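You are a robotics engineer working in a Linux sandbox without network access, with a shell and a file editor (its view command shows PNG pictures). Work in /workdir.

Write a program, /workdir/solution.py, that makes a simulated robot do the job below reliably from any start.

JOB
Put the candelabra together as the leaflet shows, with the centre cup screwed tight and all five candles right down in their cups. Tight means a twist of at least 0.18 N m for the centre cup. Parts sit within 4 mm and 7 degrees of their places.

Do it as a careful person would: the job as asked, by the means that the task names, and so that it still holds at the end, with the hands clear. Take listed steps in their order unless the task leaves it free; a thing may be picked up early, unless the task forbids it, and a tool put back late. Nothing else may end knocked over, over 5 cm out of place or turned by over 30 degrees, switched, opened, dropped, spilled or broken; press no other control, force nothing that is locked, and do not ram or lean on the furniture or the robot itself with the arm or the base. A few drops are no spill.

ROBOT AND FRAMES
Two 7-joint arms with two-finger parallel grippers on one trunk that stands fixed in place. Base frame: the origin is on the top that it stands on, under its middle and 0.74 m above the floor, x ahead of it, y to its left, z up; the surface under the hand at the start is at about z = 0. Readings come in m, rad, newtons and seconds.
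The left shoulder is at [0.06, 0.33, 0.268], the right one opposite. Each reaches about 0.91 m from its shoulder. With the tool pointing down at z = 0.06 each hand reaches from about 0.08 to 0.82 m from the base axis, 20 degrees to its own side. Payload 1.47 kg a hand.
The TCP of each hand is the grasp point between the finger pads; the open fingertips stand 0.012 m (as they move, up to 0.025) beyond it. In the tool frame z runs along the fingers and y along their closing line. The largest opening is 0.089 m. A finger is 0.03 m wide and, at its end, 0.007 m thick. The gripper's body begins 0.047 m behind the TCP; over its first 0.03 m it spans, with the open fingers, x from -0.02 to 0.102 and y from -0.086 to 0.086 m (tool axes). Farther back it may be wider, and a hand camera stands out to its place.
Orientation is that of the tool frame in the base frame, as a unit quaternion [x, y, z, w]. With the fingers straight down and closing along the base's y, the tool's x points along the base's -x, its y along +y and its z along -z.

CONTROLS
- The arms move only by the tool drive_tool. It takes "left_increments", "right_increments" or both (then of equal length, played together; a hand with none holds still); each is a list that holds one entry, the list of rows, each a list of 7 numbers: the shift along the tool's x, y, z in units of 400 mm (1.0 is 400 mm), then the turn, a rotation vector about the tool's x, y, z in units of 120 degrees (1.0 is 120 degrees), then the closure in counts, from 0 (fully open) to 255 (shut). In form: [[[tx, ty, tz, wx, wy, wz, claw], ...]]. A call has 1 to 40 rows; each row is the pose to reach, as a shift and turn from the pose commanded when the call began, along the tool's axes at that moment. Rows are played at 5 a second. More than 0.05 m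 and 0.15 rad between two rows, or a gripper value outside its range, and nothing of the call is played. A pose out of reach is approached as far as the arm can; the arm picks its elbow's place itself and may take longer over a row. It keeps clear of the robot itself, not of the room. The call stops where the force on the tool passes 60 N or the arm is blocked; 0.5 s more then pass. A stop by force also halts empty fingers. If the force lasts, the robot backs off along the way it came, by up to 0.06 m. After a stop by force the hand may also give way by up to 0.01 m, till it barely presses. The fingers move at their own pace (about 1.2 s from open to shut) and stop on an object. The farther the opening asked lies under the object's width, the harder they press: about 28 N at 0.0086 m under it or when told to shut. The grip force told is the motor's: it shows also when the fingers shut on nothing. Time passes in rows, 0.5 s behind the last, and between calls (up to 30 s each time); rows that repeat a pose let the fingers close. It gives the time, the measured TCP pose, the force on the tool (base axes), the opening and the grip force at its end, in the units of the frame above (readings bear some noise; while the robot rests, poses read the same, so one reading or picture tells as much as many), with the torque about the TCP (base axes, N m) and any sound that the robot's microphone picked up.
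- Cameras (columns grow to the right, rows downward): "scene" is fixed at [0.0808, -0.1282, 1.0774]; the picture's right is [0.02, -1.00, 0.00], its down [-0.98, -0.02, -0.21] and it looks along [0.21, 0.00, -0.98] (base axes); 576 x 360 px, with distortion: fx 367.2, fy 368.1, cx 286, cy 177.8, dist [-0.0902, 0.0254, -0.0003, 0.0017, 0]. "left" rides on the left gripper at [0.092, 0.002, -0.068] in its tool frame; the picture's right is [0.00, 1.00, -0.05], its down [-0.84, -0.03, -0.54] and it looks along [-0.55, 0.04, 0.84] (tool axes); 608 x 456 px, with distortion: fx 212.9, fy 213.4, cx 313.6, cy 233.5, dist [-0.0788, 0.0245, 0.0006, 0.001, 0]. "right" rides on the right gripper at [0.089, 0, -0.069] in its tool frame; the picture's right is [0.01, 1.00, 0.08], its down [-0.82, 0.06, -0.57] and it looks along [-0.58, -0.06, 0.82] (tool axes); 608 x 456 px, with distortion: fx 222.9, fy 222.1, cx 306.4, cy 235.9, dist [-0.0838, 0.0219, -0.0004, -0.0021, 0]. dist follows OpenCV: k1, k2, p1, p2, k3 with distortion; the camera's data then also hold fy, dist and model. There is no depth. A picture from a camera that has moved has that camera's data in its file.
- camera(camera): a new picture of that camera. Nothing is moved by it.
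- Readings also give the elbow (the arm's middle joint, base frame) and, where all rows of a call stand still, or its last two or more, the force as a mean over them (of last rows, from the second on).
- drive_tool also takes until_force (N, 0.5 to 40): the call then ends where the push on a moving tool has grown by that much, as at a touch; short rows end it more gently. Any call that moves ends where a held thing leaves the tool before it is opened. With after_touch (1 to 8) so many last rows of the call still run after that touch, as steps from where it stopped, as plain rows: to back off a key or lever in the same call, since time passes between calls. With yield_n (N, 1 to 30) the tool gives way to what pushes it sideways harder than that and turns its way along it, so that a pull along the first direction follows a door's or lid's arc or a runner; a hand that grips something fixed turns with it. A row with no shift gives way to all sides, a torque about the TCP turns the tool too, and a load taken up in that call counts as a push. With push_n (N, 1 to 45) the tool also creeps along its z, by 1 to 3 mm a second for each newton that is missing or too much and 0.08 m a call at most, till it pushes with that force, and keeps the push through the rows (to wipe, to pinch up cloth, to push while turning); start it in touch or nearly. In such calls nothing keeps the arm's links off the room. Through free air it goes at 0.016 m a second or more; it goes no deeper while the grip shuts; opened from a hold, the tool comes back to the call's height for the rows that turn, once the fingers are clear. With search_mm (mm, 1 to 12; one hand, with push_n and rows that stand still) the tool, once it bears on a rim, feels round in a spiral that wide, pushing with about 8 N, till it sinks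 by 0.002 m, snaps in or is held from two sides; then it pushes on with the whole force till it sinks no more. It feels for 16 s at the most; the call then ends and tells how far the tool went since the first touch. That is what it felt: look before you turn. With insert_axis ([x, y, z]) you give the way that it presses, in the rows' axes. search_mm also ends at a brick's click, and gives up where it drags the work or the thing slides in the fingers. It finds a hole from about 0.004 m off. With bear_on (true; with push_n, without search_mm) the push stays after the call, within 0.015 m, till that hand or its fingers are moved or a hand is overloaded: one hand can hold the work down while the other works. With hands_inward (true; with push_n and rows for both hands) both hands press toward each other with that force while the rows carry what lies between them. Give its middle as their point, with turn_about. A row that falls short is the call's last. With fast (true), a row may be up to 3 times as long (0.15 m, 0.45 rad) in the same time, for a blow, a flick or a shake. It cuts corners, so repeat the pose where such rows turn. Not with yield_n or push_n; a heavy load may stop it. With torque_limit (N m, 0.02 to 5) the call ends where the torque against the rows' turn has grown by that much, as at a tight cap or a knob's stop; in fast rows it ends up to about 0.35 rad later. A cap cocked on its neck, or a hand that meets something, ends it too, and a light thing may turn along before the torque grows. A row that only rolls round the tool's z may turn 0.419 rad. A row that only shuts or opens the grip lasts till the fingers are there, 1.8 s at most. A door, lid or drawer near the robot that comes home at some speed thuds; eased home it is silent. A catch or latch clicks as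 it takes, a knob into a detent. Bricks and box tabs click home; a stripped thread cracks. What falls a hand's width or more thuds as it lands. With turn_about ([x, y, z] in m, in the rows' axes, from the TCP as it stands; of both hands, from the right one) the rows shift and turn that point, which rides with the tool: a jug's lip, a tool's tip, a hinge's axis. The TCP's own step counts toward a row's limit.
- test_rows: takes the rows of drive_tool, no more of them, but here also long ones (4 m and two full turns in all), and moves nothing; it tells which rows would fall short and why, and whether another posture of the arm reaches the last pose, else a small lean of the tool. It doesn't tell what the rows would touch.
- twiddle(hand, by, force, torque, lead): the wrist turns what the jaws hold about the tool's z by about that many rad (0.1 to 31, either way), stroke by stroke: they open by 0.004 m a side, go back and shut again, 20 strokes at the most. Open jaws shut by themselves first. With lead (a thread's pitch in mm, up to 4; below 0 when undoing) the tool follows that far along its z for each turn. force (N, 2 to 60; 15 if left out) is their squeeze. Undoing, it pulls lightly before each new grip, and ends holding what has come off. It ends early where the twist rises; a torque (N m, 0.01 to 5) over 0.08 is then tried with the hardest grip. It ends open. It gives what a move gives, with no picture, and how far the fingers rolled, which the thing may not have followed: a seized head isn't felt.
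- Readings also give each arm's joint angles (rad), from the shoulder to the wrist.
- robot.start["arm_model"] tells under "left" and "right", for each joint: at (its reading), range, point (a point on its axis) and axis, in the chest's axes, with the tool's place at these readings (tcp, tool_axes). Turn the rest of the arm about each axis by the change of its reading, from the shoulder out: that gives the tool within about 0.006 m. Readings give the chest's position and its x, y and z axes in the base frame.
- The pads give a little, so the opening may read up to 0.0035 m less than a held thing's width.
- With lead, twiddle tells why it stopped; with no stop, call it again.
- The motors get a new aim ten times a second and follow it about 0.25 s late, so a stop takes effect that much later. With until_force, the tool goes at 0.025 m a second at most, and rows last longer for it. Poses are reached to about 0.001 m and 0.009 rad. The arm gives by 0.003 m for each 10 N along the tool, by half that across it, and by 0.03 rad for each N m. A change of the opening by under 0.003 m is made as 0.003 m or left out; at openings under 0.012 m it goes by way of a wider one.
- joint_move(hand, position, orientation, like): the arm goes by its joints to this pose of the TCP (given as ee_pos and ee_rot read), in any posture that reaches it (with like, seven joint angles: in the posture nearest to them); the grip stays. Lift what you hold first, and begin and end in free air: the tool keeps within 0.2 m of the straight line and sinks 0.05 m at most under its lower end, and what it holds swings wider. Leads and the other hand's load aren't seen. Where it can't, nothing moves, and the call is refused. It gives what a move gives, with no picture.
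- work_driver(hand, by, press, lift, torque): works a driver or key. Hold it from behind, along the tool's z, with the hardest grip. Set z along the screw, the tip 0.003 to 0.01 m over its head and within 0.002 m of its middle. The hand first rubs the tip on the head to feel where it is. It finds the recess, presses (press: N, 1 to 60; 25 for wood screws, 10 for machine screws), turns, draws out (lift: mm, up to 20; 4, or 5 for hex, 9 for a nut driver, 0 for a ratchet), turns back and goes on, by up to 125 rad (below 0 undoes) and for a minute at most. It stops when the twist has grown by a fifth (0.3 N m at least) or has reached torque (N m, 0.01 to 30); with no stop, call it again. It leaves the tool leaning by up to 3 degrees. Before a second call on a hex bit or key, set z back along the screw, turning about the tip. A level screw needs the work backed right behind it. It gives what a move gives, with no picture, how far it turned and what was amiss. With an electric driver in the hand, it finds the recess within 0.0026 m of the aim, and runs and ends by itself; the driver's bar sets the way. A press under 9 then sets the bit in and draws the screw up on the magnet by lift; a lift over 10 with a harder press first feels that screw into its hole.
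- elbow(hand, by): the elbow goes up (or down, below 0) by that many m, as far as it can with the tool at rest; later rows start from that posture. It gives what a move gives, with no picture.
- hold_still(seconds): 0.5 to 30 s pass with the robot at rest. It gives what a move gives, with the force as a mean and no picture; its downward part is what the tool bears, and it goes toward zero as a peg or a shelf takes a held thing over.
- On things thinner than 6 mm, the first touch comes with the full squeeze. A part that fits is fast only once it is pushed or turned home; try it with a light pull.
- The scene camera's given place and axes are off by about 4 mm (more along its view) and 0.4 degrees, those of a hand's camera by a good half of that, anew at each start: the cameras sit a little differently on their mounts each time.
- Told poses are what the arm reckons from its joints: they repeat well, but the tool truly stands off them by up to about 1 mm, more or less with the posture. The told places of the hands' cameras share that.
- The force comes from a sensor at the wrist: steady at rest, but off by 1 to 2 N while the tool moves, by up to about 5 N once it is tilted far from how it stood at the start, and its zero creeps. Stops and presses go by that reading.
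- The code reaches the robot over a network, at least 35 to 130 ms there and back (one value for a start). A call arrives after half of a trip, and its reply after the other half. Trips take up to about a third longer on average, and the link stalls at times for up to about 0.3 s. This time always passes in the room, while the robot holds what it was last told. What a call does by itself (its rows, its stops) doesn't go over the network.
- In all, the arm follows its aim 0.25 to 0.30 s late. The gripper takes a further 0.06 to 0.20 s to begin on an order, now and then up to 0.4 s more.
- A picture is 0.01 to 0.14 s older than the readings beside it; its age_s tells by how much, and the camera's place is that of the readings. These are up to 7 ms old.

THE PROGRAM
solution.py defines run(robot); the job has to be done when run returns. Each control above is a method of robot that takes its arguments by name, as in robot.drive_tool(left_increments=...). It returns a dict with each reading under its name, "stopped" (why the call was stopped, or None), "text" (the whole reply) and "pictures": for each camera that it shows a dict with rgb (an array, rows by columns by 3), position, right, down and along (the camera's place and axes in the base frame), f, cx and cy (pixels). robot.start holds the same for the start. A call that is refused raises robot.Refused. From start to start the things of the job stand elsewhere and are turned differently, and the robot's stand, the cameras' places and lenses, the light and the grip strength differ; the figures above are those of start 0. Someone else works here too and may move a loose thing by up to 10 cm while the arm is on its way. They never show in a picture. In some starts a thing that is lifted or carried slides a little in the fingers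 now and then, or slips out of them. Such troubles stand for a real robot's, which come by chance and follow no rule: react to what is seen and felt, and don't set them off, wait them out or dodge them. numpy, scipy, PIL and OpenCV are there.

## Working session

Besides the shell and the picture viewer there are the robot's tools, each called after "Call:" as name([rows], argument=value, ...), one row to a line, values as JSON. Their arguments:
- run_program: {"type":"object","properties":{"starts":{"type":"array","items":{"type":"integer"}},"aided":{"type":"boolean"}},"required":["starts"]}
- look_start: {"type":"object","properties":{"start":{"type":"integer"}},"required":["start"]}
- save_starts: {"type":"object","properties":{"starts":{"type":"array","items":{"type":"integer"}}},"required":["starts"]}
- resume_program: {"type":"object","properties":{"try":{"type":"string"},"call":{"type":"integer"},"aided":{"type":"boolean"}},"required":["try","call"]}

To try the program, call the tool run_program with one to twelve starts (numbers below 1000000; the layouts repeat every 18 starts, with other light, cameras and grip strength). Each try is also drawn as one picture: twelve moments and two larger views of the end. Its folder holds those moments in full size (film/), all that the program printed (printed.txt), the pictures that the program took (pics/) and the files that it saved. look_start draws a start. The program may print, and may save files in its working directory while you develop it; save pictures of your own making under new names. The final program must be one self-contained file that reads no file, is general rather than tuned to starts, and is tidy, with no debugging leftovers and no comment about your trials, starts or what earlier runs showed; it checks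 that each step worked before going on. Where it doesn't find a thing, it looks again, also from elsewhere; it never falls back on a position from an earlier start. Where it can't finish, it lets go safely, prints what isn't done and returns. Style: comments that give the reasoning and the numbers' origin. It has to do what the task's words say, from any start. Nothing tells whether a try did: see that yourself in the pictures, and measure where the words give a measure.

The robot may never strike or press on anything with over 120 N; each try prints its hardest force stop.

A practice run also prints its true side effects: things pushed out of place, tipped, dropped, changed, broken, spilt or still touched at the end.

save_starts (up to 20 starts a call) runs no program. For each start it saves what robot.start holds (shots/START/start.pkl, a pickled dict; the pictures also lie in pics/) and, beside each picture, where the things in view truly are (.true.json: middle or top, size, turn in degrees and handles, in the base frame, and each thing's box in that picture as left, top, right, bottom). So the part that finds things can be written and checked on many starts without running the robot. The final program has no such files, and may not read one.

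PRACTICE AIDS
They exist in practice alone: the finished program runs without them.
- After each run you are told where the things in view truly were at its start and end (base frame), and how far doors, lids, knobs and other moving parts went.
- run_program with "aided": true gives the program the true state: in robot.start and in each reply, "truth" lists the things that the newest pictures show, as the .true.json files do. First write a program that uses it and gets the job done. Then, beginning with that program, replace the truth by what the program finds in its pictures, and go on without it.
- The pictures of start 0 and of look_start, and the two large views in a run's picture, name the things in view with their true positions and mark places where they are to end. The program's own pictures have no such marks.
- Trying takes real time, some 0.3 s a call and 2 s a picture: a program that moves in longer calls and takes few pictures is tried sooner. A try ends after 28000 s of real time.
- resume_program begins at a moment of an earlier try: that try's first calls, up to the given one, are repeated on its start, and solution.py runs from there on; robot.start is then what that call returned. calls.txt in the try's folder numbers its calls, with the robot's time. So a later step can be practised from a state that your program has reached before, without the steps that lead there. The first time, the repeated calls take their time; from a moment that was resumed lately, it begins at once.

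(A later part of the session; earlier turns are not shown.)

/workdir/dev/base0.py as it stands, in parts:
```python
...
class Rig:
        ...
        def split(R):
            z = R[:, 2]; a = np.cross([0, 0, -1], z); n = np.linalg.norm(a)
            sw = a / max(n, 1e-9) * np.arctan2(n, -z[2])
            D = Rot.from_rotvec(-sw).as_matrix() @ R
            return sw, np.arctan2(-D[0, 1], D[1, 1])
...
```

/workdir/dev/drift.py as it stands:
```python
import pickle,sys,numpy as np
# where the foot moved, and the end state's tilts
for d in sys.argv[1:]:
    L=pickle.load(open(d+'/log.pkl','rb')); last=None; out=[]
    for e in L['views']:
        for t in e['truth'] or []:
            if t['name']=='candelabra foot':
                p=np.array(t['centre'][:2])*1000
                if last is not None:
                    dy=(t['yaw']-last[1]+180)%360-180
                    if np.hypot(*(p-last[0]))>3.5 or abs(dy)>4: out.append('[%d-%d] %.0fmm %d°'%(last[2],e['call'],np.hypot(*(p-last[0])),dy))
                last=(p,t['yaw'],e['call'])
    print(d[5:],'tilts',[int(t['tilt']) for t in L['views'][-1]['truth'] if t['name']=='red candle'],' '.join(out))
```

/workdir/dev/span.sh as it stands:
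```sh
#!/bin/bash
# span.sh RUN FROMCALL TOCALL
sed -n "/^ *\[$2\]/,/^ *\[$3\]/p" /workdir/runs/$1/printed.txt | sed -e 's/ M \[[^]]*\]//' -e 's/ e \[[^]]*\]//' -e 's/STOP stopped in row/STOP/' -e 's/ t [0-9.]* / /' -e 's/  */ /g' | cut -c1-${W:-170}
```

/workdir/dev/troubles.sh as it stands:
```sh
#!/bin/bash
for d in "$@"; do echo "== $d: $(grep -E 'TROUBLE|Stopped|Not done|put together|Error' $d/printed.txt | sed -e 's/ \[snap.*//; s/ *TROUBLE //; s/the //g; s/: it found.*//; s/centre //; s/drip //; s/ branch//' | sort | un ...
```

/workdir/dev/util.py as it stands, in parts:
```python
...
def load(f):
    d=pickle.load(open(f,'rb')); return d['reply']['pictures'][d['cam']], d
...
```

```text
                                                                                                                                                                                                                                                                                                                                                                                                                                                                                                                                                                                                                                                                                                                                                                                                                                                                                                                                                                                                                                                                                                                                                                                                                                                                                                                                                                                                                                                                                                                                                                                                                                                                                                                                                            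                                                                                                                                                                                                                                                                                                                                                                                                                                                                                                                                                                                                                                                                                                                                                                                                            
cpu 211 calls 448 views 94

start 215: the program ran to its end; ended at 1138 s after 486 calls; force stops 0; side effects: none; picture: runs/033_start215/film.png
truly, at the start (base frame, m): long branch middle [0.671, 0.184, 0.013], turned -125.0 degrees; spacer bead middle [0.313, 0.277, 0.003], turned 80.0 degrees; short branch middle [0.399, -0.106, 0.013], turned -151.0 degrees; drip pan middle [0.565, 0.366, -0.003], turned 16.0 degrees; drip pan middle [0.548, 0.264, -0.003], turned 94.0 degrees; drip pan middle [0.68, 0.379, -0.003], turned 43.0 degrees; drip pan middle [0.372, 0.21, -0.003], turned -117.0 degrees; red candle middle [0.264, 0.011, 0.046], turned -29.0 degrees; red candle middle [0.216, -0.025, 0.046], turned -160.0 degrees; red candle middle [0.167, -0.06, 0.046], turned -15.0 degrees; red candle middle [0.275, -0.056, 0.046], turned -118.0 degrees; red candle middle [0.227, -0.091, 0.046], turned -110.0 degrees; centre cup middle [0.33, 0.028, 0.009], turned 139.0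 degrees; candelabra foot middle [0.445, 0.13, 0.072], turned -85.0 degrees; leaflet middle [0.821, 0.111, 0.124], turned -130.0 degrees; candle holder block middle [0.233, -0.049, 0.004], turned -144.0 degrees
truly, at the end (base frame, m): long branch middle [0.445, 0.131, 0.108], turned -177.0 degrees; spacer bead middle [0.446, 0.13, 0.114], turned 60.0 degrees; short branch middle [0.445, 0.131, 0.146], turned 93.0 degrees; drip pan middle [0.442, 0.215, 0.148], turned -93.0 degrees; drip pan middle [0.561, 0.137, 0.11], turned 143.0 degrees; drip pan middle [0.449, 0.045, 0.148], turned -111.0 degrees; drip pan middle [0.33, 0.124, 0.11], turned -47.0 degrees; red candle middle [0.33, 0.125, 0.159], turned 65.0 degrees; red candle middle [0.441, 0.214, 0.197], turned 68.0 degrees; red candle middle [0.446, 0.13, 0.217], turned -11.0 degrees; red candle middle [0.561, 0.137, 0.159], turned 134.0 degrees; red candle middle [0.45, 0.045, 0.197], turned -153.0 degrees; centre cup middle [0.445, 0.13, 0.164], turned -11.0 degrees; silver polish tin middle [0.238, -0.451, 0.043], turned -179.0 degrees; wax taper tin middle [0.363, -0.419, 0.058], turned -98.0 degrees
                                                                                                                                                                                                                                                                                                                                                                                                                                                                                                                                                                                                                                                                                                                                                                                                                                                                                                                                                                                                                                                                                                                                                                                                                                                          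                                                                                                                                                                                                                                                                                                                                                                                                                                                                                                                                                                                                                                                                                                                                                                                                                                                                                                                                                                                                                                                                                                                                                                                                                                                                                                             
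cpu 232 calls 486 views 118

start 217: the program ran to its end; ended at 1223 s after 511 calls; force stops 0; side effects: none; picture: runs/033_start217/film.png
truly, at the start (base frame, m): long branch middle [0.406, 0.362, 0.012], turned 90.0 degrees; spacer bead middle [0.327, 0.246, 0.002], turned -15.0 degrees; short branch middle [0.521, -0.105, 0.012], turned 83.0 degrees; drip pan middle [0.141, 0.132, -0.004], turned 13.0 degrees; drip pan middle [0.255, 0.38, -0.004], turned -89.0 degrees; drip pan middle [0.143, 0.053, -0.004], turned -86.0 degrees; drip pan middle [0.473, 0.095, -0.004], turned -18.0 degrees; red candle middle [0.233, -0.109, 0.045], turned 75.0 degrees; red candle middle [0.248, -0.167, 0.045], turned 12.0 degrees; red candle middle [0.263, -0.225, 0.045], turned -95.0 degrees; red candle middle [0.299, -0.123, 0.045], turned -119.0 degrees; red candle middle [0.314, -0.181, 0.045], turned 124.0 degrees; centre cup middle [0.232, -0.018, 0.007], turned -87.0 degrees; leaflet middle [0.561, 0.416, 0.123], turned -83.0 degrees; candle holder block middle [0.277, -0.16, 0.003], turned -75.0 degrees; candelabra foot middle [0.321, 0.108, 0.071], turned -84.0 degrees
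truly, at the end (base frame, m): long branch middle [0.322, 0.107, 0.106], turned -85.0 degrees; spacer bead middle [0.322, 0.107, 0.112], turned 35.0 degrees; short branch middle [0.321, 0.107, 0.144], turned -174.0 degrees; drip pan middle [0.332, -0.008, 0.109], turned -117.0 degrees; drip pan middle [0.237, 0.098, 0.147], turned -173.0 degrees; drip pan middle [0.406, 0.115, 0.147], turned -80.0 degrees; drip pan middle [0.311, 0.222, 0.109], turned 145.0 degrees; red candle middle [0.332, -0.007, 0.158], turned -99.0 degrees; red candle middle [0.406, 0.116, 0.195], turned 108.0 degrees; red candle middle [0.322, 0.106, 0.216], turned -134.0 degrees; red candle middle [0.311, 0.221, 0.157], turned -91.0 degrees; red candle middle [0.237, 0.098, 0.196], turned -119.0 degrees; centre cup middle [0.321, 0.107, 0.162], turned -71.0 degrees; leaflet middle [0.561, 0.416, 0.123], turned -83.0 degrees; candle holder block middle [0.277, -0.16, 0.003], turned -75.0 degrees; wax taper tin middle [0.704, -0.235, 0.057], turned -114.0 degrees
                                                                                                                                                                                                                                                                                                                                                                                                                                                                                                                                                                                                                                                                                                                                                                                                                                                                                                                                                                                                                                                                                                                                                                                                                                                                                                                                                                                                 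                                                                                                                                                                                                                                                                                                                                                                                                                                                                                                                                                                                                                                                                                                                                                                                                                                                                                                                                                                                                                                                                                                                                                                      
cpu 233 calls 511 views 118

start 200: the program ran to its end; ended at 1095 s after 446 calls; force stops 0; side effects: none; picture: runs/033_start200/film.png
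truly, at the start (base frame, m): long branch middle [0.692, 0.24, 0.017], turned 36.0 degrees; spacer bead middle [0.339, 0.421, 0.007], turned 84.0 degrees; short branch middle [0.438, -0.061, 0.017], turned -117.0 degrees; drip pan middle [0.365, 0.301, 0.001], turned -35.0 degrees; drip pan middle [0.678, 0.423, 0.001], turned -50.0 degrees; drip pan middle [0.478, 0.375, 0.001], turned -128.0 degrees; drip pan middle [0.517, 0.525, 0.001], turned -81.0 degrees; red candle middle [0.189, 0.086, 0.05], turned -179.0 degrees; red candle middle [0.145, 0.046, 0.05], turned 1.0 degrees; red candle middle [0.101, 0.005, 0.05], turned -79.0 degrees; red candle middle [0.208, 0.022, 0.05], turned -17.0 degrees; red candle middle [0.164, -0.019, 0.05], turned 22.0 degrees; centre cup middle [0.305, 0.127, 0.013], turned 112.0 degrees; candelabra foot middle [0.411, 0.167, 0.077], turned -166.0 degrees; candle holder block middle [0.165, 0.024, 0.008], turned -138.0 degrees
truly, at the end (base frame, m): long branch middle [0.412, 0.165, 0.112], turned 10.0 degrees; spacer bead middle [0.413, 0.165, 0.118], turned 49.0 degrees; short branch middle [0.413, 0.165, 0.15], turned -80.0 degrees; drip pan middle [0.299, 0.144, 0.114], turned 21.0 degrees; drip pan middle [0.428, 0.082, 0.152], turned -85.0 degrees; drip pan middle [0.526, 0.186, 0.114], turned -28.0 degrees; drip pan middle [0.398, 0.249, 0.152], turned 43.0 degrees; red candle middle [0.3, 0.144, 0.163], turned -99.0 degrees; red candle middle [0.428, 0.081, 0.201], turned -147.0 degrees; red candle middle [0.413, 0.165, 0.221], turned -66.0 degrees; red candle middle [0.526, 0.186, 0.163], turned -163.0 degrees; red candle middle [0.398, 0.248, 0.201], turned 79.0 degrees; centre cup middle [0.412, 0.165,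 0.168], turned -169.0 degrees; wax taper tin middle [0.299, -0.346, 0.062], turned -94.0 degrees; silver polish tin middle [0.255, -0.444, 0.047], turned -95.0 degrees
                                                                                                                                                                                                                                                                                                                                                                                                                                                                                                                                                                                                                                                                                                                                                                                                                                                                                                                                                                                                                                                                                                                                                                                                                                                                                                                                                                                                                                                                                                                                                                                                                                                                                                                                                                                                                                                                                                                                                                                                                                                                                                                                                                                                                                                                                                                       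                                                                                                                                                                                                                                                
cpu 196 calls 446 views 110

start 207: the program ran to its end; ended at 1187 s after 520 calls; force stops 0; side effects: none; picture: runs/033_start207/film.png
truly, at the start (base frame, m): long branch middle [0.466, -0.055, 0.015], turned 2.0 degrees; spacer bead middle [0.265, 0.199, 0.005], turned -25.0 degrees; short branch middle [0.562, 0.256, 0.015], turned 56.0 degrees; drip pan middle [0.175, 0.156, -0.001], turned -162.0 degrees; drip pan middle [0.28, 0.368, -0.001], turned -171.0 degrees; drip pan middle [0.425, 0.382, -0.001], turned -42.0 degrees; drip pan middle [0.377, 0.227, -0.001], turned -124.0 degrees; red candle middle [0.176, -0.046, 0.048], turned -104.0 degrees; red candle middle [0.152, -0.101, 0.048], turned -107.0 degrees; red candle middle [0.128, -0.156, 0.048], turned -37.0 degrees; red candle middle [0.219, -0.097, 0.048], turned -10.0 degrees; red candle middle [0.195, -0.152, 0.048], turned -37.0 degrees; centre cup middle [0.258, 0.046, 0.011], turned 146.0 degrees; candelabra foot middle [0.353, 0.121, 0.075], turned -119.0 degrees; leaflet middle [0.747, 0.168, 0.126], turned -132.0 degrees; candle holder block middle [0.179, -0.113, 0.006], turned -114.0 degrees
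truly, at the end (base frame, m): long branch middle [0.354, 0.124, 0.11], turned -123.0 degrees; spacer bead middle [0.354, 0.124, 0.116], turned -154.0 degrees; short branch middle [0.354, 0.124, 0.148], turned 147.0 degrees; drip pan middle [0.291, 0.027, 0.112], turned 142.0 degrees; drip pan middle [0.426, 0.078, 0.15], turned 43.0 degrees; drip pan middle [0.283, 0.17, 0.15], turned -77.0 degrees; drip pan middle [0.417, 0.22, 0.112], turned -176.0 degrees; red candle middle [0.417, 0.22, 0.161], turned 1.0 degrees; red candle middle [0.426, 0.077, 0.199], turned 89.0 degrees; red candle middle [0.356, 0.122, 0.219], turned -90.0 degrees; red candle middle [0.293, 0.026, 0.161], turned -88.0 degrees; red candle middle [0.284, 0.169, 0.199], turned -18.0 degrees; centre cup middle [0.354, 0.124, 0.166], turned 179.0 degrees; wax taper tin middle [0.372, -0.335, 0.06], turned -170.0 degrees; silver polish tin middle [0.237, -0.528, 0.045], turned -71.0 degrees
                                                                                                                                                                                                                                                                                                                                                                                                                                                                                                                                                                                                                                                                                                                                                                                                                                                                                                                                                                                                                                                                                                                                                                                                                                                                                                                                                                                                                                                                            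                                                                                                                                                                                                                                                                                                                                                                                                                                                                                                                                                                                                                                                                                                                                                                                                                                                                                                                                                                                                                                                                                           
cpu 236 calls 519 views 123
```

```bash
cd /workdir; dev/troubles.sh runs/033_start* | cut -c1-420; python3 dev/drift.py runs/033_start*; cat > dev/tight.py <<'EOF'
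import pickle,sys,re,numpy as np
for d in sys.argv[1:]:
    L=pickle.load(open(d+'/log.pkl','rb')); seq=[]
    for e in L['views']:
        tr={t['name']:t for t in e['truth'] or []}
        if 'centre cup' in tr and 'candelabra foot' in tr:
            c,f=tr['centre cup'],tr['candelabra foot']
            if c['centre'][2]>0.14 and np.hypot(*(np.array(c['centre'][:2])-f['centre'][:2]))<0.003: seq.append(((c['yaw']-f['yaw'])%360,f['yaw']))
    tw=[float(re.search(r' M \[(.*?)\]',l)[1].split()[2]) for l in open(d+'/printed.txt') if re.search(r'\] move<tighten<',l)]
    br=[re.search(r' F \[(.*?)\]',l)[1].split() for l in open(d+'/printed.txt') if re.search(r'\] open_to<brace<',l)]
    w=lambda a:(a+180)%360-180
    print(d[-9:],seq and ('cup turned',w(seq[0][0]-seq[1][0]),'end',w(seq[0][0]-seq[-1][0]),'foot',w(seq[0][1]-seq[1][1])),tw,br and ' '.join(br[-1]))
EOF
python3 dev/tight.py runs/033_start*
```

```text
== runs/033_start100: 1 Not done: a pan is not in its place; a drip pan is not in its place; a drip pan is not in its place; a candle is not in its place; a candle is not in its place; a candle is not in its place; a candle is not in its place; a candle is not in its place;1 Stopped: neither hand gets at pan;8 neither hand gets at pan;1 pan slipped out of right hand;12 right arm refused a move; | drip carry,drip carr
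== runs/033_start18: 1 The candelabra is put together.;1 left arm refused a move;1 long is not where it was;1 neither hand gets at long; | centre carry,long carry,candle carry,candle carry,candle carry,
== runs/033_start200: 1 The candelabra is put together.;1 bead is not between fingers as it should be;1 candle does not sit in its place;1 no free way for left hand;1 no free way for right hand; | centre carry,bead carry,short carry,
== runs/033_start201: 1 Not done: a long is not in its place; a bead is not in its place; a short branch is not in its place; a cup is not in its place; a pan is not in its place; a drip pan is not in its place; a drip pan is not in its place; a drip pan is not in its place; a candle is not in its place; a candle is not in its place; a candle is not in its place; a candle is not in its place; a candle is not in its p
== runs/033_start204: 1 The candelabra is put together.;1 cup is not where it was;2 neither hand gets at long;1 right arm refused a move; | centre carry,centre carry,centre carry,centre carry,long drag,candle carry,
== runs/033_start205: 1 The candelabra is put together.;3 right arm refused a move; | centre carry,candle carry,candle carry,bead carry,drip carry,candle carry,candle carry,candle carry,
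== runs/033_start206: 1 The candelabra is put together.;7 no free way for left hand;1 no free way for right hand; | centre carry,bead carry,candle carry,candle carry,
== runs/033_start207: 1 The candelabra is put together.;1 bead is not where it was;1 candle slipped out of left hand;1 left arm refused a move; | centre carry,centre carry,drip carry,
== runs/033_start212: 1 The candelabra is put together.;2 candle does not sit in its place;1 cup is not where it was;1 left arm refused a move;3 no free way for left hand; | bead carry,centre carry,drip carry,candle carry,candle carry,candle carry,candle carry,candle carry,
== runs/033_start214: 1 The candelabra is put together.;7 no free way for left hand;1 no free way for right hand; | candle carry,candle carry,candle carry,
== runs/033_start215: 1 The candelabra is put together.;1 pan is not where it was; | centre carry,centre carry,
== runs/033_start217: 1 The candelabra is put together.;1 cup is not where it was; | bead carry,centre carry,centre carry,centre carry,drip carry,
033_start100 tilts [0, 0, 0, 0, 0] 
033_start18 tilts [2, 1, 2, 0, 2] 
033_start200 tilts [1, 0, 1, 0, 0] 
033_start201 tilts [] 
033_start204 tilts [0, 0, 1, 1, 0] 
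033_start205 tilts [1, 1, 0, 2, 1] 
033_start206 tilts [1, 0, 2, 2, 0] [208-231] 4mm -2°
033_start207 tilts [0, 1, 3, 2, 2] 
033_start212 tilts [0, 1, 1, 1, 0] [221-232] 4mm 1°
033_start214 tilts [0, 1, 2, 0, 1] 
033_start215 tilts [0, 1, 1, 0, 1] 
033_start217 tilts [0, 0, 1, 0, 1] 
_start100 ('cup turned', 30.0, 'end', 30.0, 'foot', 0.0) [-0.01, 0.08, 0.1, 0.15, 0.16, 0.16, 0.17, 0.2, 0.17, 0.17, 0.25, 0.26, 0.26] 0.7 -0.4 -0.5
3_start18 ('cup turned', 12.0, 'end', 13.0, 'foot', 0.0) [0.01, 0.22, 0.23, 0.25, 0.27, 0.33] -1.5 -0.3 3.4
_start200 ('cup turned', 20.0, 'end', 20.0, 'foot', 0.0) [0.01, 0.14, 0.16, 0.17, 0.23, 0.26, 0.27, 0.3] 0.1 0.9 1.1
_start201 [] [] []
_start204 ('cup turned', 17.0, 'end', 17.0, 'foot', 0.0) [0.02, 0.17, 0.22, 0.24, 0.29, 0.29, 0.39] 0.1 -0.4 -0.5
_start205 ('cup turned', 25.0, 'end', 25.0, 'foot', 0.0) [0.01, 0.13, 0.12, 0.15, 0.19, 0.18, 0.25, 0.24, 0.27, 0.31] -0.7 0.7 0.1
_start206 ('cup turned', 30.0, 'end', 30.0, 'foot', 2.0) [-0.01, 0.09, 0.14, 0.13, 0.16, 0.21, 0.22, 0.24, 0.26, 0.32] 0.1 -0.1 0.8
_start207 ('cup turned', 20.0, 'end', 20.0, 'foot', 0.0) [-0.02, 0.12, 0.14, 0.18, 0.19, 0.24, 0.24, 0.28] 3.4 -0.4 2.
_start212 ('cup turned', 21.0, 'end', 20.0, 'foot', 0.0) [-0.01, 0.11, 0.1, 0.18, 0.17, 0.22, 0.26, 0.32] 2.5 0.1 0.1
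_start214 ('cup turned', 27.0, 'end', 27.0, 'foot', 0.0) [-0.01, 0.09, 0.12, 0.13, 0.18, 0.21, 0.2, 0.24, 0.29, 0.31] -0.7 -0.9 -1.
_start215 ('cup turned', 17.0, 'end', 17.0, 'foot', 0.0) [0.01, 0.16, 0.18, 0.19, 0.26, 0.29, 0.28] -0.7 0.8 -1.2
_start217 ('cup turned', 20.0, 'end', 20.0, 'foot', 0.0) [0.0, 0.12, 0.15, 0.16, 0.21, 0.24, 0.27, 0.28] -1.8 2.7 1.4
```

```bash
cd /workdir && grep -n -E "STOP" runs/033_start206/printed.txt | grep -v "force on the tool c" | cut -c1-330 | tr -s ' '
```

```text
262: [201] press<lower<insert r [ 386.1 -155.7 202.8] e [0. 0. 0.] yaw -46.7 lean 0.4 F [0.9 0.1 0.6] M [-0.02 0.03 -0.03] op 28.7 q [ 0.5 -0.3 0. 2.4 0. 1. -1.8] t 447.2 STOP stopped in row 2 (right hand): it sank and bears again, or is held fro {'the right tool went since the first touch': [0.0003, -0.002, -0.0075]
267: [205] run_down<advance<persist r [ 386.4 -155.9 198.1] e [0. 0. 0.] yaw 133.8 lean 0.9 F [0.1 0. 0.3] M [-0.01 0.03 -0.02] op 44.1 q [-0. -0.3 0.5 2.4 0.2 1. 1.1] t 554.1 STOP the twist at the wrist rose to the torque asked for {'fingers rolled': 11.868, 'strokes': 7}
282: [217] open_to<tighten<persist r [ 386.6 -156.7 187.4] e [-0.4 -1.2 2.4] yaw 129.2 lean 0.7 F [-3.6 -3.7 6.2] M [-0.27 0.18 0.08] op 33.6 q [ 0.5 -0.3 -0. 2.4 -0. 1. 1.4] t 576.6 STOP stopped in row 1 (left hand): the force on the tool passed its limit a {'stops so far': '1, the hardest at 60 N'}
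381: [294] press<lower<insert l [328.1 -88.5 171.1] e [0. 0. 0.] yaw 109.5 lean 2.1 F [-0.9 0.2 1.1] M [-0.02 -0.14 0.01] op 56.0 q [ 1. 0.1 -0. 2.1 0. 0.9 -0.2] t 719.7 STOP stopped in row 2 (left hand): it sank and bears again, or is held from {'the left tool went since the first touch': [-0.0009, 0.0016, -0.0226]
```

```bash
cd /workdir && wc -l src/*.py && dev/span.sh 033_start206 205 222 | cut -c1-260
```

```text
  222 src/p1_shapes.py
  236 src/p2_edges.py
  383 src/p3_room.py
  169 src/p4_find.py
  240 src/p5_look.py
  350 src/p6_handle.py
  308 src/p7_job.py
 1908 total
 [205] run_down<advance<persist r [ 386.4 -155.9 198.1] yaw 133.8 lean 0.9 F [0.1 0. 0.3] op 44.1 q [-0. -0.3 0.5 2.4 0.2 1. 1.1] STOP the twist at the wrist rose to the 
 [206] open_to<let_go<advance r [ 386.4 -155.9 198.1] yaw 133.8 lean 0.9 F [0.2 0. 0.2] op 64.8 q [-0. -0.3 0.5 2.4 0.2 1. 1.1] 
 [207] move<let_go<advance r [ 387.5 -156.6 268.4] yaw 133.8 lean 0.8 F [-0.1 -0.2 -0.1] op 64.8 q [-0. -0.4 0.4 2.3 0.2 1.2 1.1] 
 [208] look 54 right
* track foot 0.57 err [-0. -0.5 0.7] yaw -2.4 tilt 0.0/0 (0.1s)
* gauge centre cup rise -0.3 agree 0.60 err [-0. -0.5 1.2] tilt 0.0/0 (0.4s)
* ==== tighten centre cup after call 208 [snap 14]
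 [209] open_to<tighten<persist r [ 387.3 -156.5 268.2] yaw 133.8 lean 0.9 F [-0.1 -0.1 -0.1] op 46.9 q [-0. -0.4 0.4 2.3 0.2 1.2 1.1] 
 [210] travel<tighten<persist r [ 387. -154.7 244.6] yaw 111.0 lean 0.1 F [0.1 0.1 0.2] op 46.9 q [ 0.5 -0.3 0. 2.3 0. 1.2 1.7] 
 [211] feel<tighten<persist r [ 387.2 -155.5 185.7] yaw 111.1 lean 0.1 F [0.1 0. 0.3] op 46.9 q [ 0.5 -0.3 0. 2.5 0. 1. 1.7] 
 [212] open_to<brace<tighten l [379.4 329.4 480.2] yaw -88.5 lean 0.2 F [-0.6 0.1 0.1] op 47.6 q [-0. -0.4 0. 1.7 0. 1.8 1.6] 
 [213] travel<brace<tighten l [481.8 -31.6 186.3] yaw -106.1 lean 41.0 F [-0.5 -0.1 0.5] op 47.6 q [0.5 0.3 0. 2. 0.9 1. 1.2] 
 [214] feel<brace<tighten l [471.1 -69.5 141.1] yaw -106.1 lean 40.9 F [-0.4 -0.1 0.6] op 47.6 q [0.5 0.4 0.1 2. 1. 0.8 1.2] 
 [215] open_to<brace<tighten l [471.5 -69.5 141.3] yaw -106.1 lean 40.9 F [ 0.1 -0.1 0.8] op 28.7 q [0.5 0.4 0.1 2. 1. 0.8 1.2] 
 [216] move<tighten<persist r [ 387.4 -155.5 185.5] yaw 129.0 lean 0.1 F [-0.1 -0.1 0.1] op 46.9 q [ 0.5 -0.3 -0. 2.5 0. 1. 1.4] 
 [217] open_to<tighten<persist r [ 386.6 -156.7 187.4] yaw 129.2 lean 0.7 F [-3.6 -3.7 6.2] op 33.6 q [ 0.5 -0.3 -0. 2.4 -0. 1. 1.4] STOP 1 (left hand): the force on the 
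 [218] move<tighten<persist r [ 386.6 -156.7 187.3] yaw 126.5 lean 0.6 F [-2.6 -3.1 5.4] op 33.6 q [ 0.5 -0.3 0. 2.4 -0. 1. 1.4] {'stops so far': '1, the hardest at 60 N'
 [219] move<tighten<persist r [ 386.5 -156.8 187.3] yaw 123.4 lean 0.7 F [-2.6 -3.3 5.4] op 33.6 q [ 0.5 -0.3 0. 2.4 0. 1. 1.5] {'stops so far': '1, the hardest at 60 N'}
 [220] move<tighten<persist r [ 386.3 -156.8 187.3] yaw 120.6 lean 0.7 F [-2.3 -3.5 5.7] op 33.6 q [ 0.5 -0.3 0. 2.4 0. 1. 1.5] {'stops so far': '1, the hardest at 60 N'}
 [221] move<tighten<persist r [ 386.1 -156.9 187.3] yaw 117.5 lean 0.6 F [-2.5 -3.5 5.6] op 33.6 q [ 0.5 -0.3 0. 2.4 0. 1. 1.6] {'stops so far': '1, the hardest at 60 N'}
 [222] move<tighten<persist r [ 386.2 -156.7 187.3] yaw 114.2 lean 0.6 F [-2.7 -3.4 5.8] op 33.6 q [ 0.5 -0.3 0. 2.4 0. 1. 1.6] {'stops so far': '1, the hardest at 60 N'}
```

```bash
cd /workdir && cat src/p7_job.py
```

```text
# ---------------------------------------------------------------------------
# The job
# ---------------------------------------------------------------------------

SEATED = 2.5 * MM  # a part no higher than this is down; the job allows 4 mm
THREAD = 5.3 * MM  # the centre cup drops onto its stud till this much is left to screw
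# Twists in N m. The job asks for 0.18, and the wrist reads to about 0.03.
TIGHT, TIGHTEST = 0.21, 0.26


class Job(Handler):
    def __init__(self, robot):
        super().__init__(robot)
        self.seats, self.tight = [], False

    def lay_out(self):
        """The seats in the leaflet's order. Candles go from low to high; of like parts, those by the foot go first."""
        nearest = sorted(self.things, key=lambda thing: norm(thing.middle - self.foot.middle))
        (long,), (short,), pans, (bead,), candles, (cup,) = ([t for t in nearest if t.shape is shape] for shape in KIT)
        stack = ((long, 0.095, 0), (bead, 0.111, 0), (short, 0.133, np.pi / 2), (cup, 0.149, 0))
        seats = [Seat(part, self.foot, shift(z * Z) @ turn(Z, yaw), STUD_TOP - z) for part, z, yaw in stack]
        sockets = [(long, -0.115), (long, 0.115), (short, -0.085), (short, 0.085)]
        for parts, z in ((pans, 0.0178), (candles, 0.022)):
            seats += [Seat(part, base, shift([x, 0, z]), 0.042 - z) for part, (base, x) in zip(parts, sockets)]
        return seats + [Seat(candles[4], cup, shift(0.026 * Z), 0.02)]

    def rehearse(self):
        """For each seat, once all the earlier ones are filled: the cost of getting its part, of reaching it, and its pose."""
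        before, results = [seat.part.pose for seat in self.seats], []
        for seat in self.seats:
            results.append((self.access(seat.part), self.reach(seat), seat.pose))
            seat.part.pose = seat.pose
        for seat, pose in zip(self.seats, before):
            seat.part.pose = pose
        return results

    def prepare(self):
        """Find everything, choose the way of the long branch, stand up what lies and move what it would overhang."""
        self.take_stock()
        self.seats, options = self.lay_out(), []
        for _ in range(2):
            self.foot.pose = self.foot.pose @ turn(Z, np.pi / 2)
            results = self.rehearse()
            # A part that would be hemmed in can be moved beforehand, which caps its cost.
            options.append((sum(min(access, 1) + reach for access, reach, _ in results), results, self.foot.pose))
        _, results, self.foot.pose = min(options, key=lambda option: option[0])
        for seat, (access, _, pose) in zip(self.seats, results):
            if not upright(seat.part) or access > self.access(seat.part) + 0.4:
                self.persist(self.set_aside, Seat(seat.part, self.foot, inv(self.foot.pose) @ pose, seat.depth))

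    def persist(self, step, seat):
        """Repeat a step till it reports success, and look things over after each mishap."""
        self.mishaps, trouble = 0, None
        for arm in self.arms:
            arm.tried = []
        for _ in range(12):
            try:
                if trouble:
                    self.recover(seat)
                trouble = None
                if step(seat):
                    return
            except Trouble as mishap:
                self.mishaps, trouble = self.mishaps + 1, mishap
        raise Hopeless(str(trouble or f"no progress with the {seat.part.shape.name}"))

    def recover(self, seat):
        """Empty the hands, and see where the stand and the part are now."""
        part = seat.part
        self.free_hands()
        self.regain_stand()
        if part in self.built:
            return
        last = part.pose
        if norm((part.middle - place(seat.pose))[:2]) < 0.04 and self.gauge(seat, self.circle_seat(seat)) is not None:
            return
        part.pose = rested(part.shape, last, self.table.level)
        part.pose = self.find_again(part)

    def relocate(self, part, move):
        if move.kind == "carry":
            self.pick(part, move)
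            self.set_down(move.arm, move.goal)
        elif move.kind == "drag":
            self.drag(part, move)
        elif self.mishaps > 1 and not (part.shape is CANDLE and upright(part)):
            self.nudge(part)
        else:  # further looks may show more room round it
            raise NoWay(f"neither hand gets at the {part.shape.name}")
        if move.kind != "carry" or not upright(part):  # it may trail behind, roll or topple
            part.pose = self.find_again(part)

    def set_aside(self, seat):
        self.relocate(seat.part, self.plan(seat, aside=True))
        return upright(seat.part)

    def advance(self, seat):
        """Bring a part one move nearer to its seat. Tells whether it sits there."""
        part = seat.part
        if part in self.built:
            return True
        move = self.plan(seat, aside=False)
        arm = move.arm
        if seat.grips and arm:
            self.take(part, move)
            home = seat.aligned @ inv(arm.grip)
            arm.move(shift(place(part.pose) - place(seat.pose)) @ home)  # if it is cocked, this sets it straight
            down = self.lower(arm, seat, home)
        elif move.kind == "fit":
            self.pick(part, move)
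            down = self.insert(arm, seat, inv(seat.pose) @ move.goal)
        else:
            self.relocate(part, move)
            return False
        if part.shape is CUP:
            self.run_down(arm)
        self.let_go(arm)
        if down:
            self.gauge(seat, [arm.look()])
        if part not in self.built:
            raise Trouble(f"the {part.shape.name} does not sit in its place")
        return True

    def circle_seat(self, seat):
        return self.circle(carry(seat.pose, seat.part.shape.high[2] * Z), [0.2] * 3)

    def gauge(self, seat, views):
        """How far above its seat a part is seen, or None if it isn't there. If it is down, it counts as built in."""
        part = seat.part
        if not self.sight_stand(views):
            raise Trouble("the stand is not where it was")
        guess = Thing(part.shape, seat.aligned)
        others = [thing for thing in self.things if thing is not part]
        # One picture can't tell a candle's lean from its height. A branch has play on the square post.
        sway = span(6 * DEG * (part.shape is CANDLE and len(views) > 1), 1.5 * DEG)
        trials = lattice(np.arange(-3 * MM, seat.depth + 4 * MM, MM), sway, sway,
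                         span(6 * DEG * (part.shape in BRANCHES), 0.75 * DEG))
        motions = shift(trials[:, :1] * Z) @ about(carry(seat.pose, 0.01 * Z), turn(trials[:, 1:]))
        guess.pose = motions[agreement([guess], views, motions, others, blur=0.8).argmax()] @ guess.pose
        lean = DEG * (part.shape is CANDLE)  # a candle has that much play in its socket
        refine([guess], views, [0.1 * MM, 0.1 * MM, MM, lean, lean, 0], others, frame=seat.pose @ shift(0.01 * Z), reaches=(3, 2, 1.5))
        self.built = [thing for thing in self.built if thing is not part]
        if agreement([guess], views, others=others)[0] < 0.25:
            return None
        part.pose, rise = guess.pose, (place(guess.pose) - place(seat.pose))[2]
        if rise < SEATED:
            part.pose = shift(place(seat.pose) - place(part.pose)) @ part.pose
            self.built.append(part)
        return rise

    def sight_seat(self, arm, seat, above):
        """With the part in the hand, measure both it and its seat in the same pictures, so that their errors cancel."""
        part, views = arm.held, []
        for side in (-0.03, 0.03):  # from straight above, the part would hide its seat
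            with contextlib.suppress(NoWay):
                self.travel(arm, above @ shift(side * Y))
                views.append(arm.look())
        if not views:
            raise NoWay(f"no way to the place of the {part.shape.name}")
        if not self.sight_held(arm, views[-1]):
            raise Trouble(f"the {part.shape.name} hangs askew in the {arm.name} hand")
        for view in views:
            view.load = Thing(part.shape, view.tool @ arm.grip)
        self.things.remove(part)
        there = self.sight_stand(views)
        self.things.append(part)
        if not there:
            raise Trouble("the stand is not where it was")
        copies, mouth = [copy.copy(thing) for thing in self.built], carry(seat.pose, seat.depth * Z)
        refine(copies, [view.near(mouth, 0.025) for view in views], [MM, MM, MM, 0, 0, 0], reaches=(3, 2, 1.5))
        return shift(place(copies[0].pose) - place(self.built[0].pose)) @ seat.pose

    def insert(self, arm, seat, spin):
        """Put the held part on its seat. Tells whether it got down; only a candle is left where it sticks."""
        for swivel in (0, 5 * DEG, -5 * DEG):  # the post may face a little otherwise than it seemed
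            above = shift((seat.depth + 0.045) * Z) @ seat.pose @ spin @ arm.grasp.tool
            target = self.sight_seat(arm, seat, above) @ spin @ turn(Z, swivel)
            home = target @ inv(arm.grip)
            self.travel(arm, shift((seat.depth + 0.02) * Z) @ home)
            down = self.lower(arm, seat, shift(THREAD * (seat.part.shape is CUP) * Z) @ home)
            if down or seat.grips:
                return down
            arm.move(shift((place(above) - place(arm.pose))[2] * Z) @ arm.pose)
        raise Trouble(f"the {seat.part.shape.name} does not go on")

    def lower(self, arm, seat, home):
        """Lower the held part onto its seat, feeling round wherever it rests on a rim. Tells whether it got down."""
        def rise():
            return (place(arm.pose) - place(home))[2]

        # From about 13 N on a branch's end the stand would tip. Wringing gets a tight candle in with less.
        pushes, wring = ((8, 8, 10, 10, 12, 12, 14, 16), 24 * DEG) if seat.part.shape is CANDLE else ((5, 7, 9, 11, 13), 0)
        arm.feel(shift(-4 * MM * Z) @ home, 3, step=1.5 * MM)
        for push in pushes:
            before = rise()
            if before < SEATED and not seat.grips:
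                break
            arm.press(push, 4.8 if wring else 3, wring)
            stalled = rise() > before - 1.5 * MM
            if stalled and rise() < SEATED:
                break
            if stalled and not seat.grips:
                arm.press(min(push, 8), 0.4, search_mm=3)
        down = rise() < SEATED
        if wring:
            arm.press(1, 1.6)  # takes the strain off the arm
        return down

    def run_down(self, arm):
        """Spin the cup down its thread with a light grip."""
        arm.held = None
        arm.open_to(arm.width + 0.01)
        arm.move(plumb(arm, place(self.foot.pose) * (1, 1, 0) + place(arm.pose) * Z))
        # The stud is an M8, of 1.25 mm pitch, and takes a good four turns.
        for _ in range(4):
            if arm.note(self.robot.twiddle(hand=arm.name, by=4 * np.pi, force=15, lead=1.25, torque=0.08)):
                return
        raise Trouble("the centre cup turns without end")

    def brace(self, arm):
        """Take hold of the stand by an outer socket, with the other hand at its middle."""
        branch = self.seats[0].part
        tools = branch.pose @ np.array([grasp.tool for grasp in BRACES])
        arm.open_to(BRACES[0].width + PLAY)
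        risk = self.judge(arm, arm.opening, self.obstacles([branch]))
        risks = np.maximum(risk(tools), risk(tools @ shift(-HOVER * Z)))
        # Of equally safe holds, take one with the wrist far from the other hand's, and not one that has failed.
        costs = risks - norm(place(tools @ shift(-0.2 * Z)) - carry(self.other(arm).pose, -0.2 * Z))
        for _ in range(6):
            index = (costs + sum(0.4 * pinch(apart(tool, tools), 0.15) for tool in arm.tried) + BARRED * (risks > 0.7)).argmin()
            arm.tried.append(tools[index])
            with contextlib.suppress(NoWay):
                self.travel(arm, tools[index] @ shift(-HOVER * Z), yielding=True)
                if arm.feel(tools[index], 5):
                    raise Trouble(f"the {arm.name} hand met something on its way to the {branch.shape.name}")
                return arm.open_to(0)
        raise NoWay("no hand can hold the stand")

    def tighten(self, seat):
        """Twist the cup and read the torque at the wrist. The other hand holds the stand, which would turn on the cloth."""
        (_, pose), arm = min(((self.fitting(seat, arm, COLLAR), arm) for arm in self.arms), key=lambda option: option[0][0])
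        tool = pose @ COLLAR.tool
        arm.tried.append(tool)
        arm.open_to(COLLAR.width + 0.012)
        self.travel(arm, shift(HOVER * Z) @ tool)
        if arm.feel(tool, 5):
            raise Trouble("the hand met something beside the centre cup")
        self.brace(self.other(arm))
        arm.move(tool @ turn(Z, -18 * DEG))  # the room was checked for the middle of the stroke
        idle, twists = arm.read("moment")[2], [0, 0]
        arm.open_to(0)
        for _ in range(12):
            arm.move(arm.aim @ turn(Z, 3 * DEG))  # adds some 0.02 N m
            twists.append(arm.read("moment")[2] - idle)
            self.tight |= bool(np.mean(twists[-3:]) > TIGHT)
            if np.mean(twists[-3:]) > TIGHTEST:
                break
        self.let_go(arm)
        self.let_go(self.other(arm))
        if not self.sight_stand([arm.look()]):
            self.regain_stand()
        if not self.tight:
            raise Trouble("the centre cup does not get tight")
        return True

    def inspect(self):
        """Look the candles over once more; the rest is locked by them and by the cup. What seems amiss gets a closer look."""
        views = self.circle(carry(self.foot.pose, 0.2 * Z), [0.25] * 3)
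        for seat in self.seats:
            if seat.part.shape is CANDLE:
                self.gauge(seat, views)
            if seat.part not in self.built:
                self.gauge(seat, self.circle_seat(seat))

    def work(self):
        self.prepare()
        for _ in range(3):
            for seat in self.seats:
                self.persist(self.advance, seat)
                if seat.part.shape is CUP and not self.tight:
                    self.persist(self.tighten, seat)
            self.inspect()
            if not self.undone():
                return

    def undone(self):
        loose = [f"a {seat.part.shape.name} is not in its place" for seat in self.seats if seat.part not in self.built]
        return (loose if self.seats else ["nothing is put together"]) + ["the centre cup is not tight"] * (not self.tight)

    def withdraw(self):
        """Leave the hands empty and well clear of the work."""
        with contextlib.suppress(Trouble):
            self.free_hands()
        for arm in self.arms if self.built else ():
            with contextlib.suppress(Trouble):
                self.park(arm, np.array([(*thing.middle, thing.shape.radius) for thing in self.built]))


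def run(robot):
    job = Job(robot)
    try:
        job.work()
    except (Trouble, Hopeless) as trouble:
        print("Stopped:", trouble)
    job.withdraw()
    print("Not done: " + "; ".join(job.undone()) if job.undone() else "The candelabra is put together.")
```

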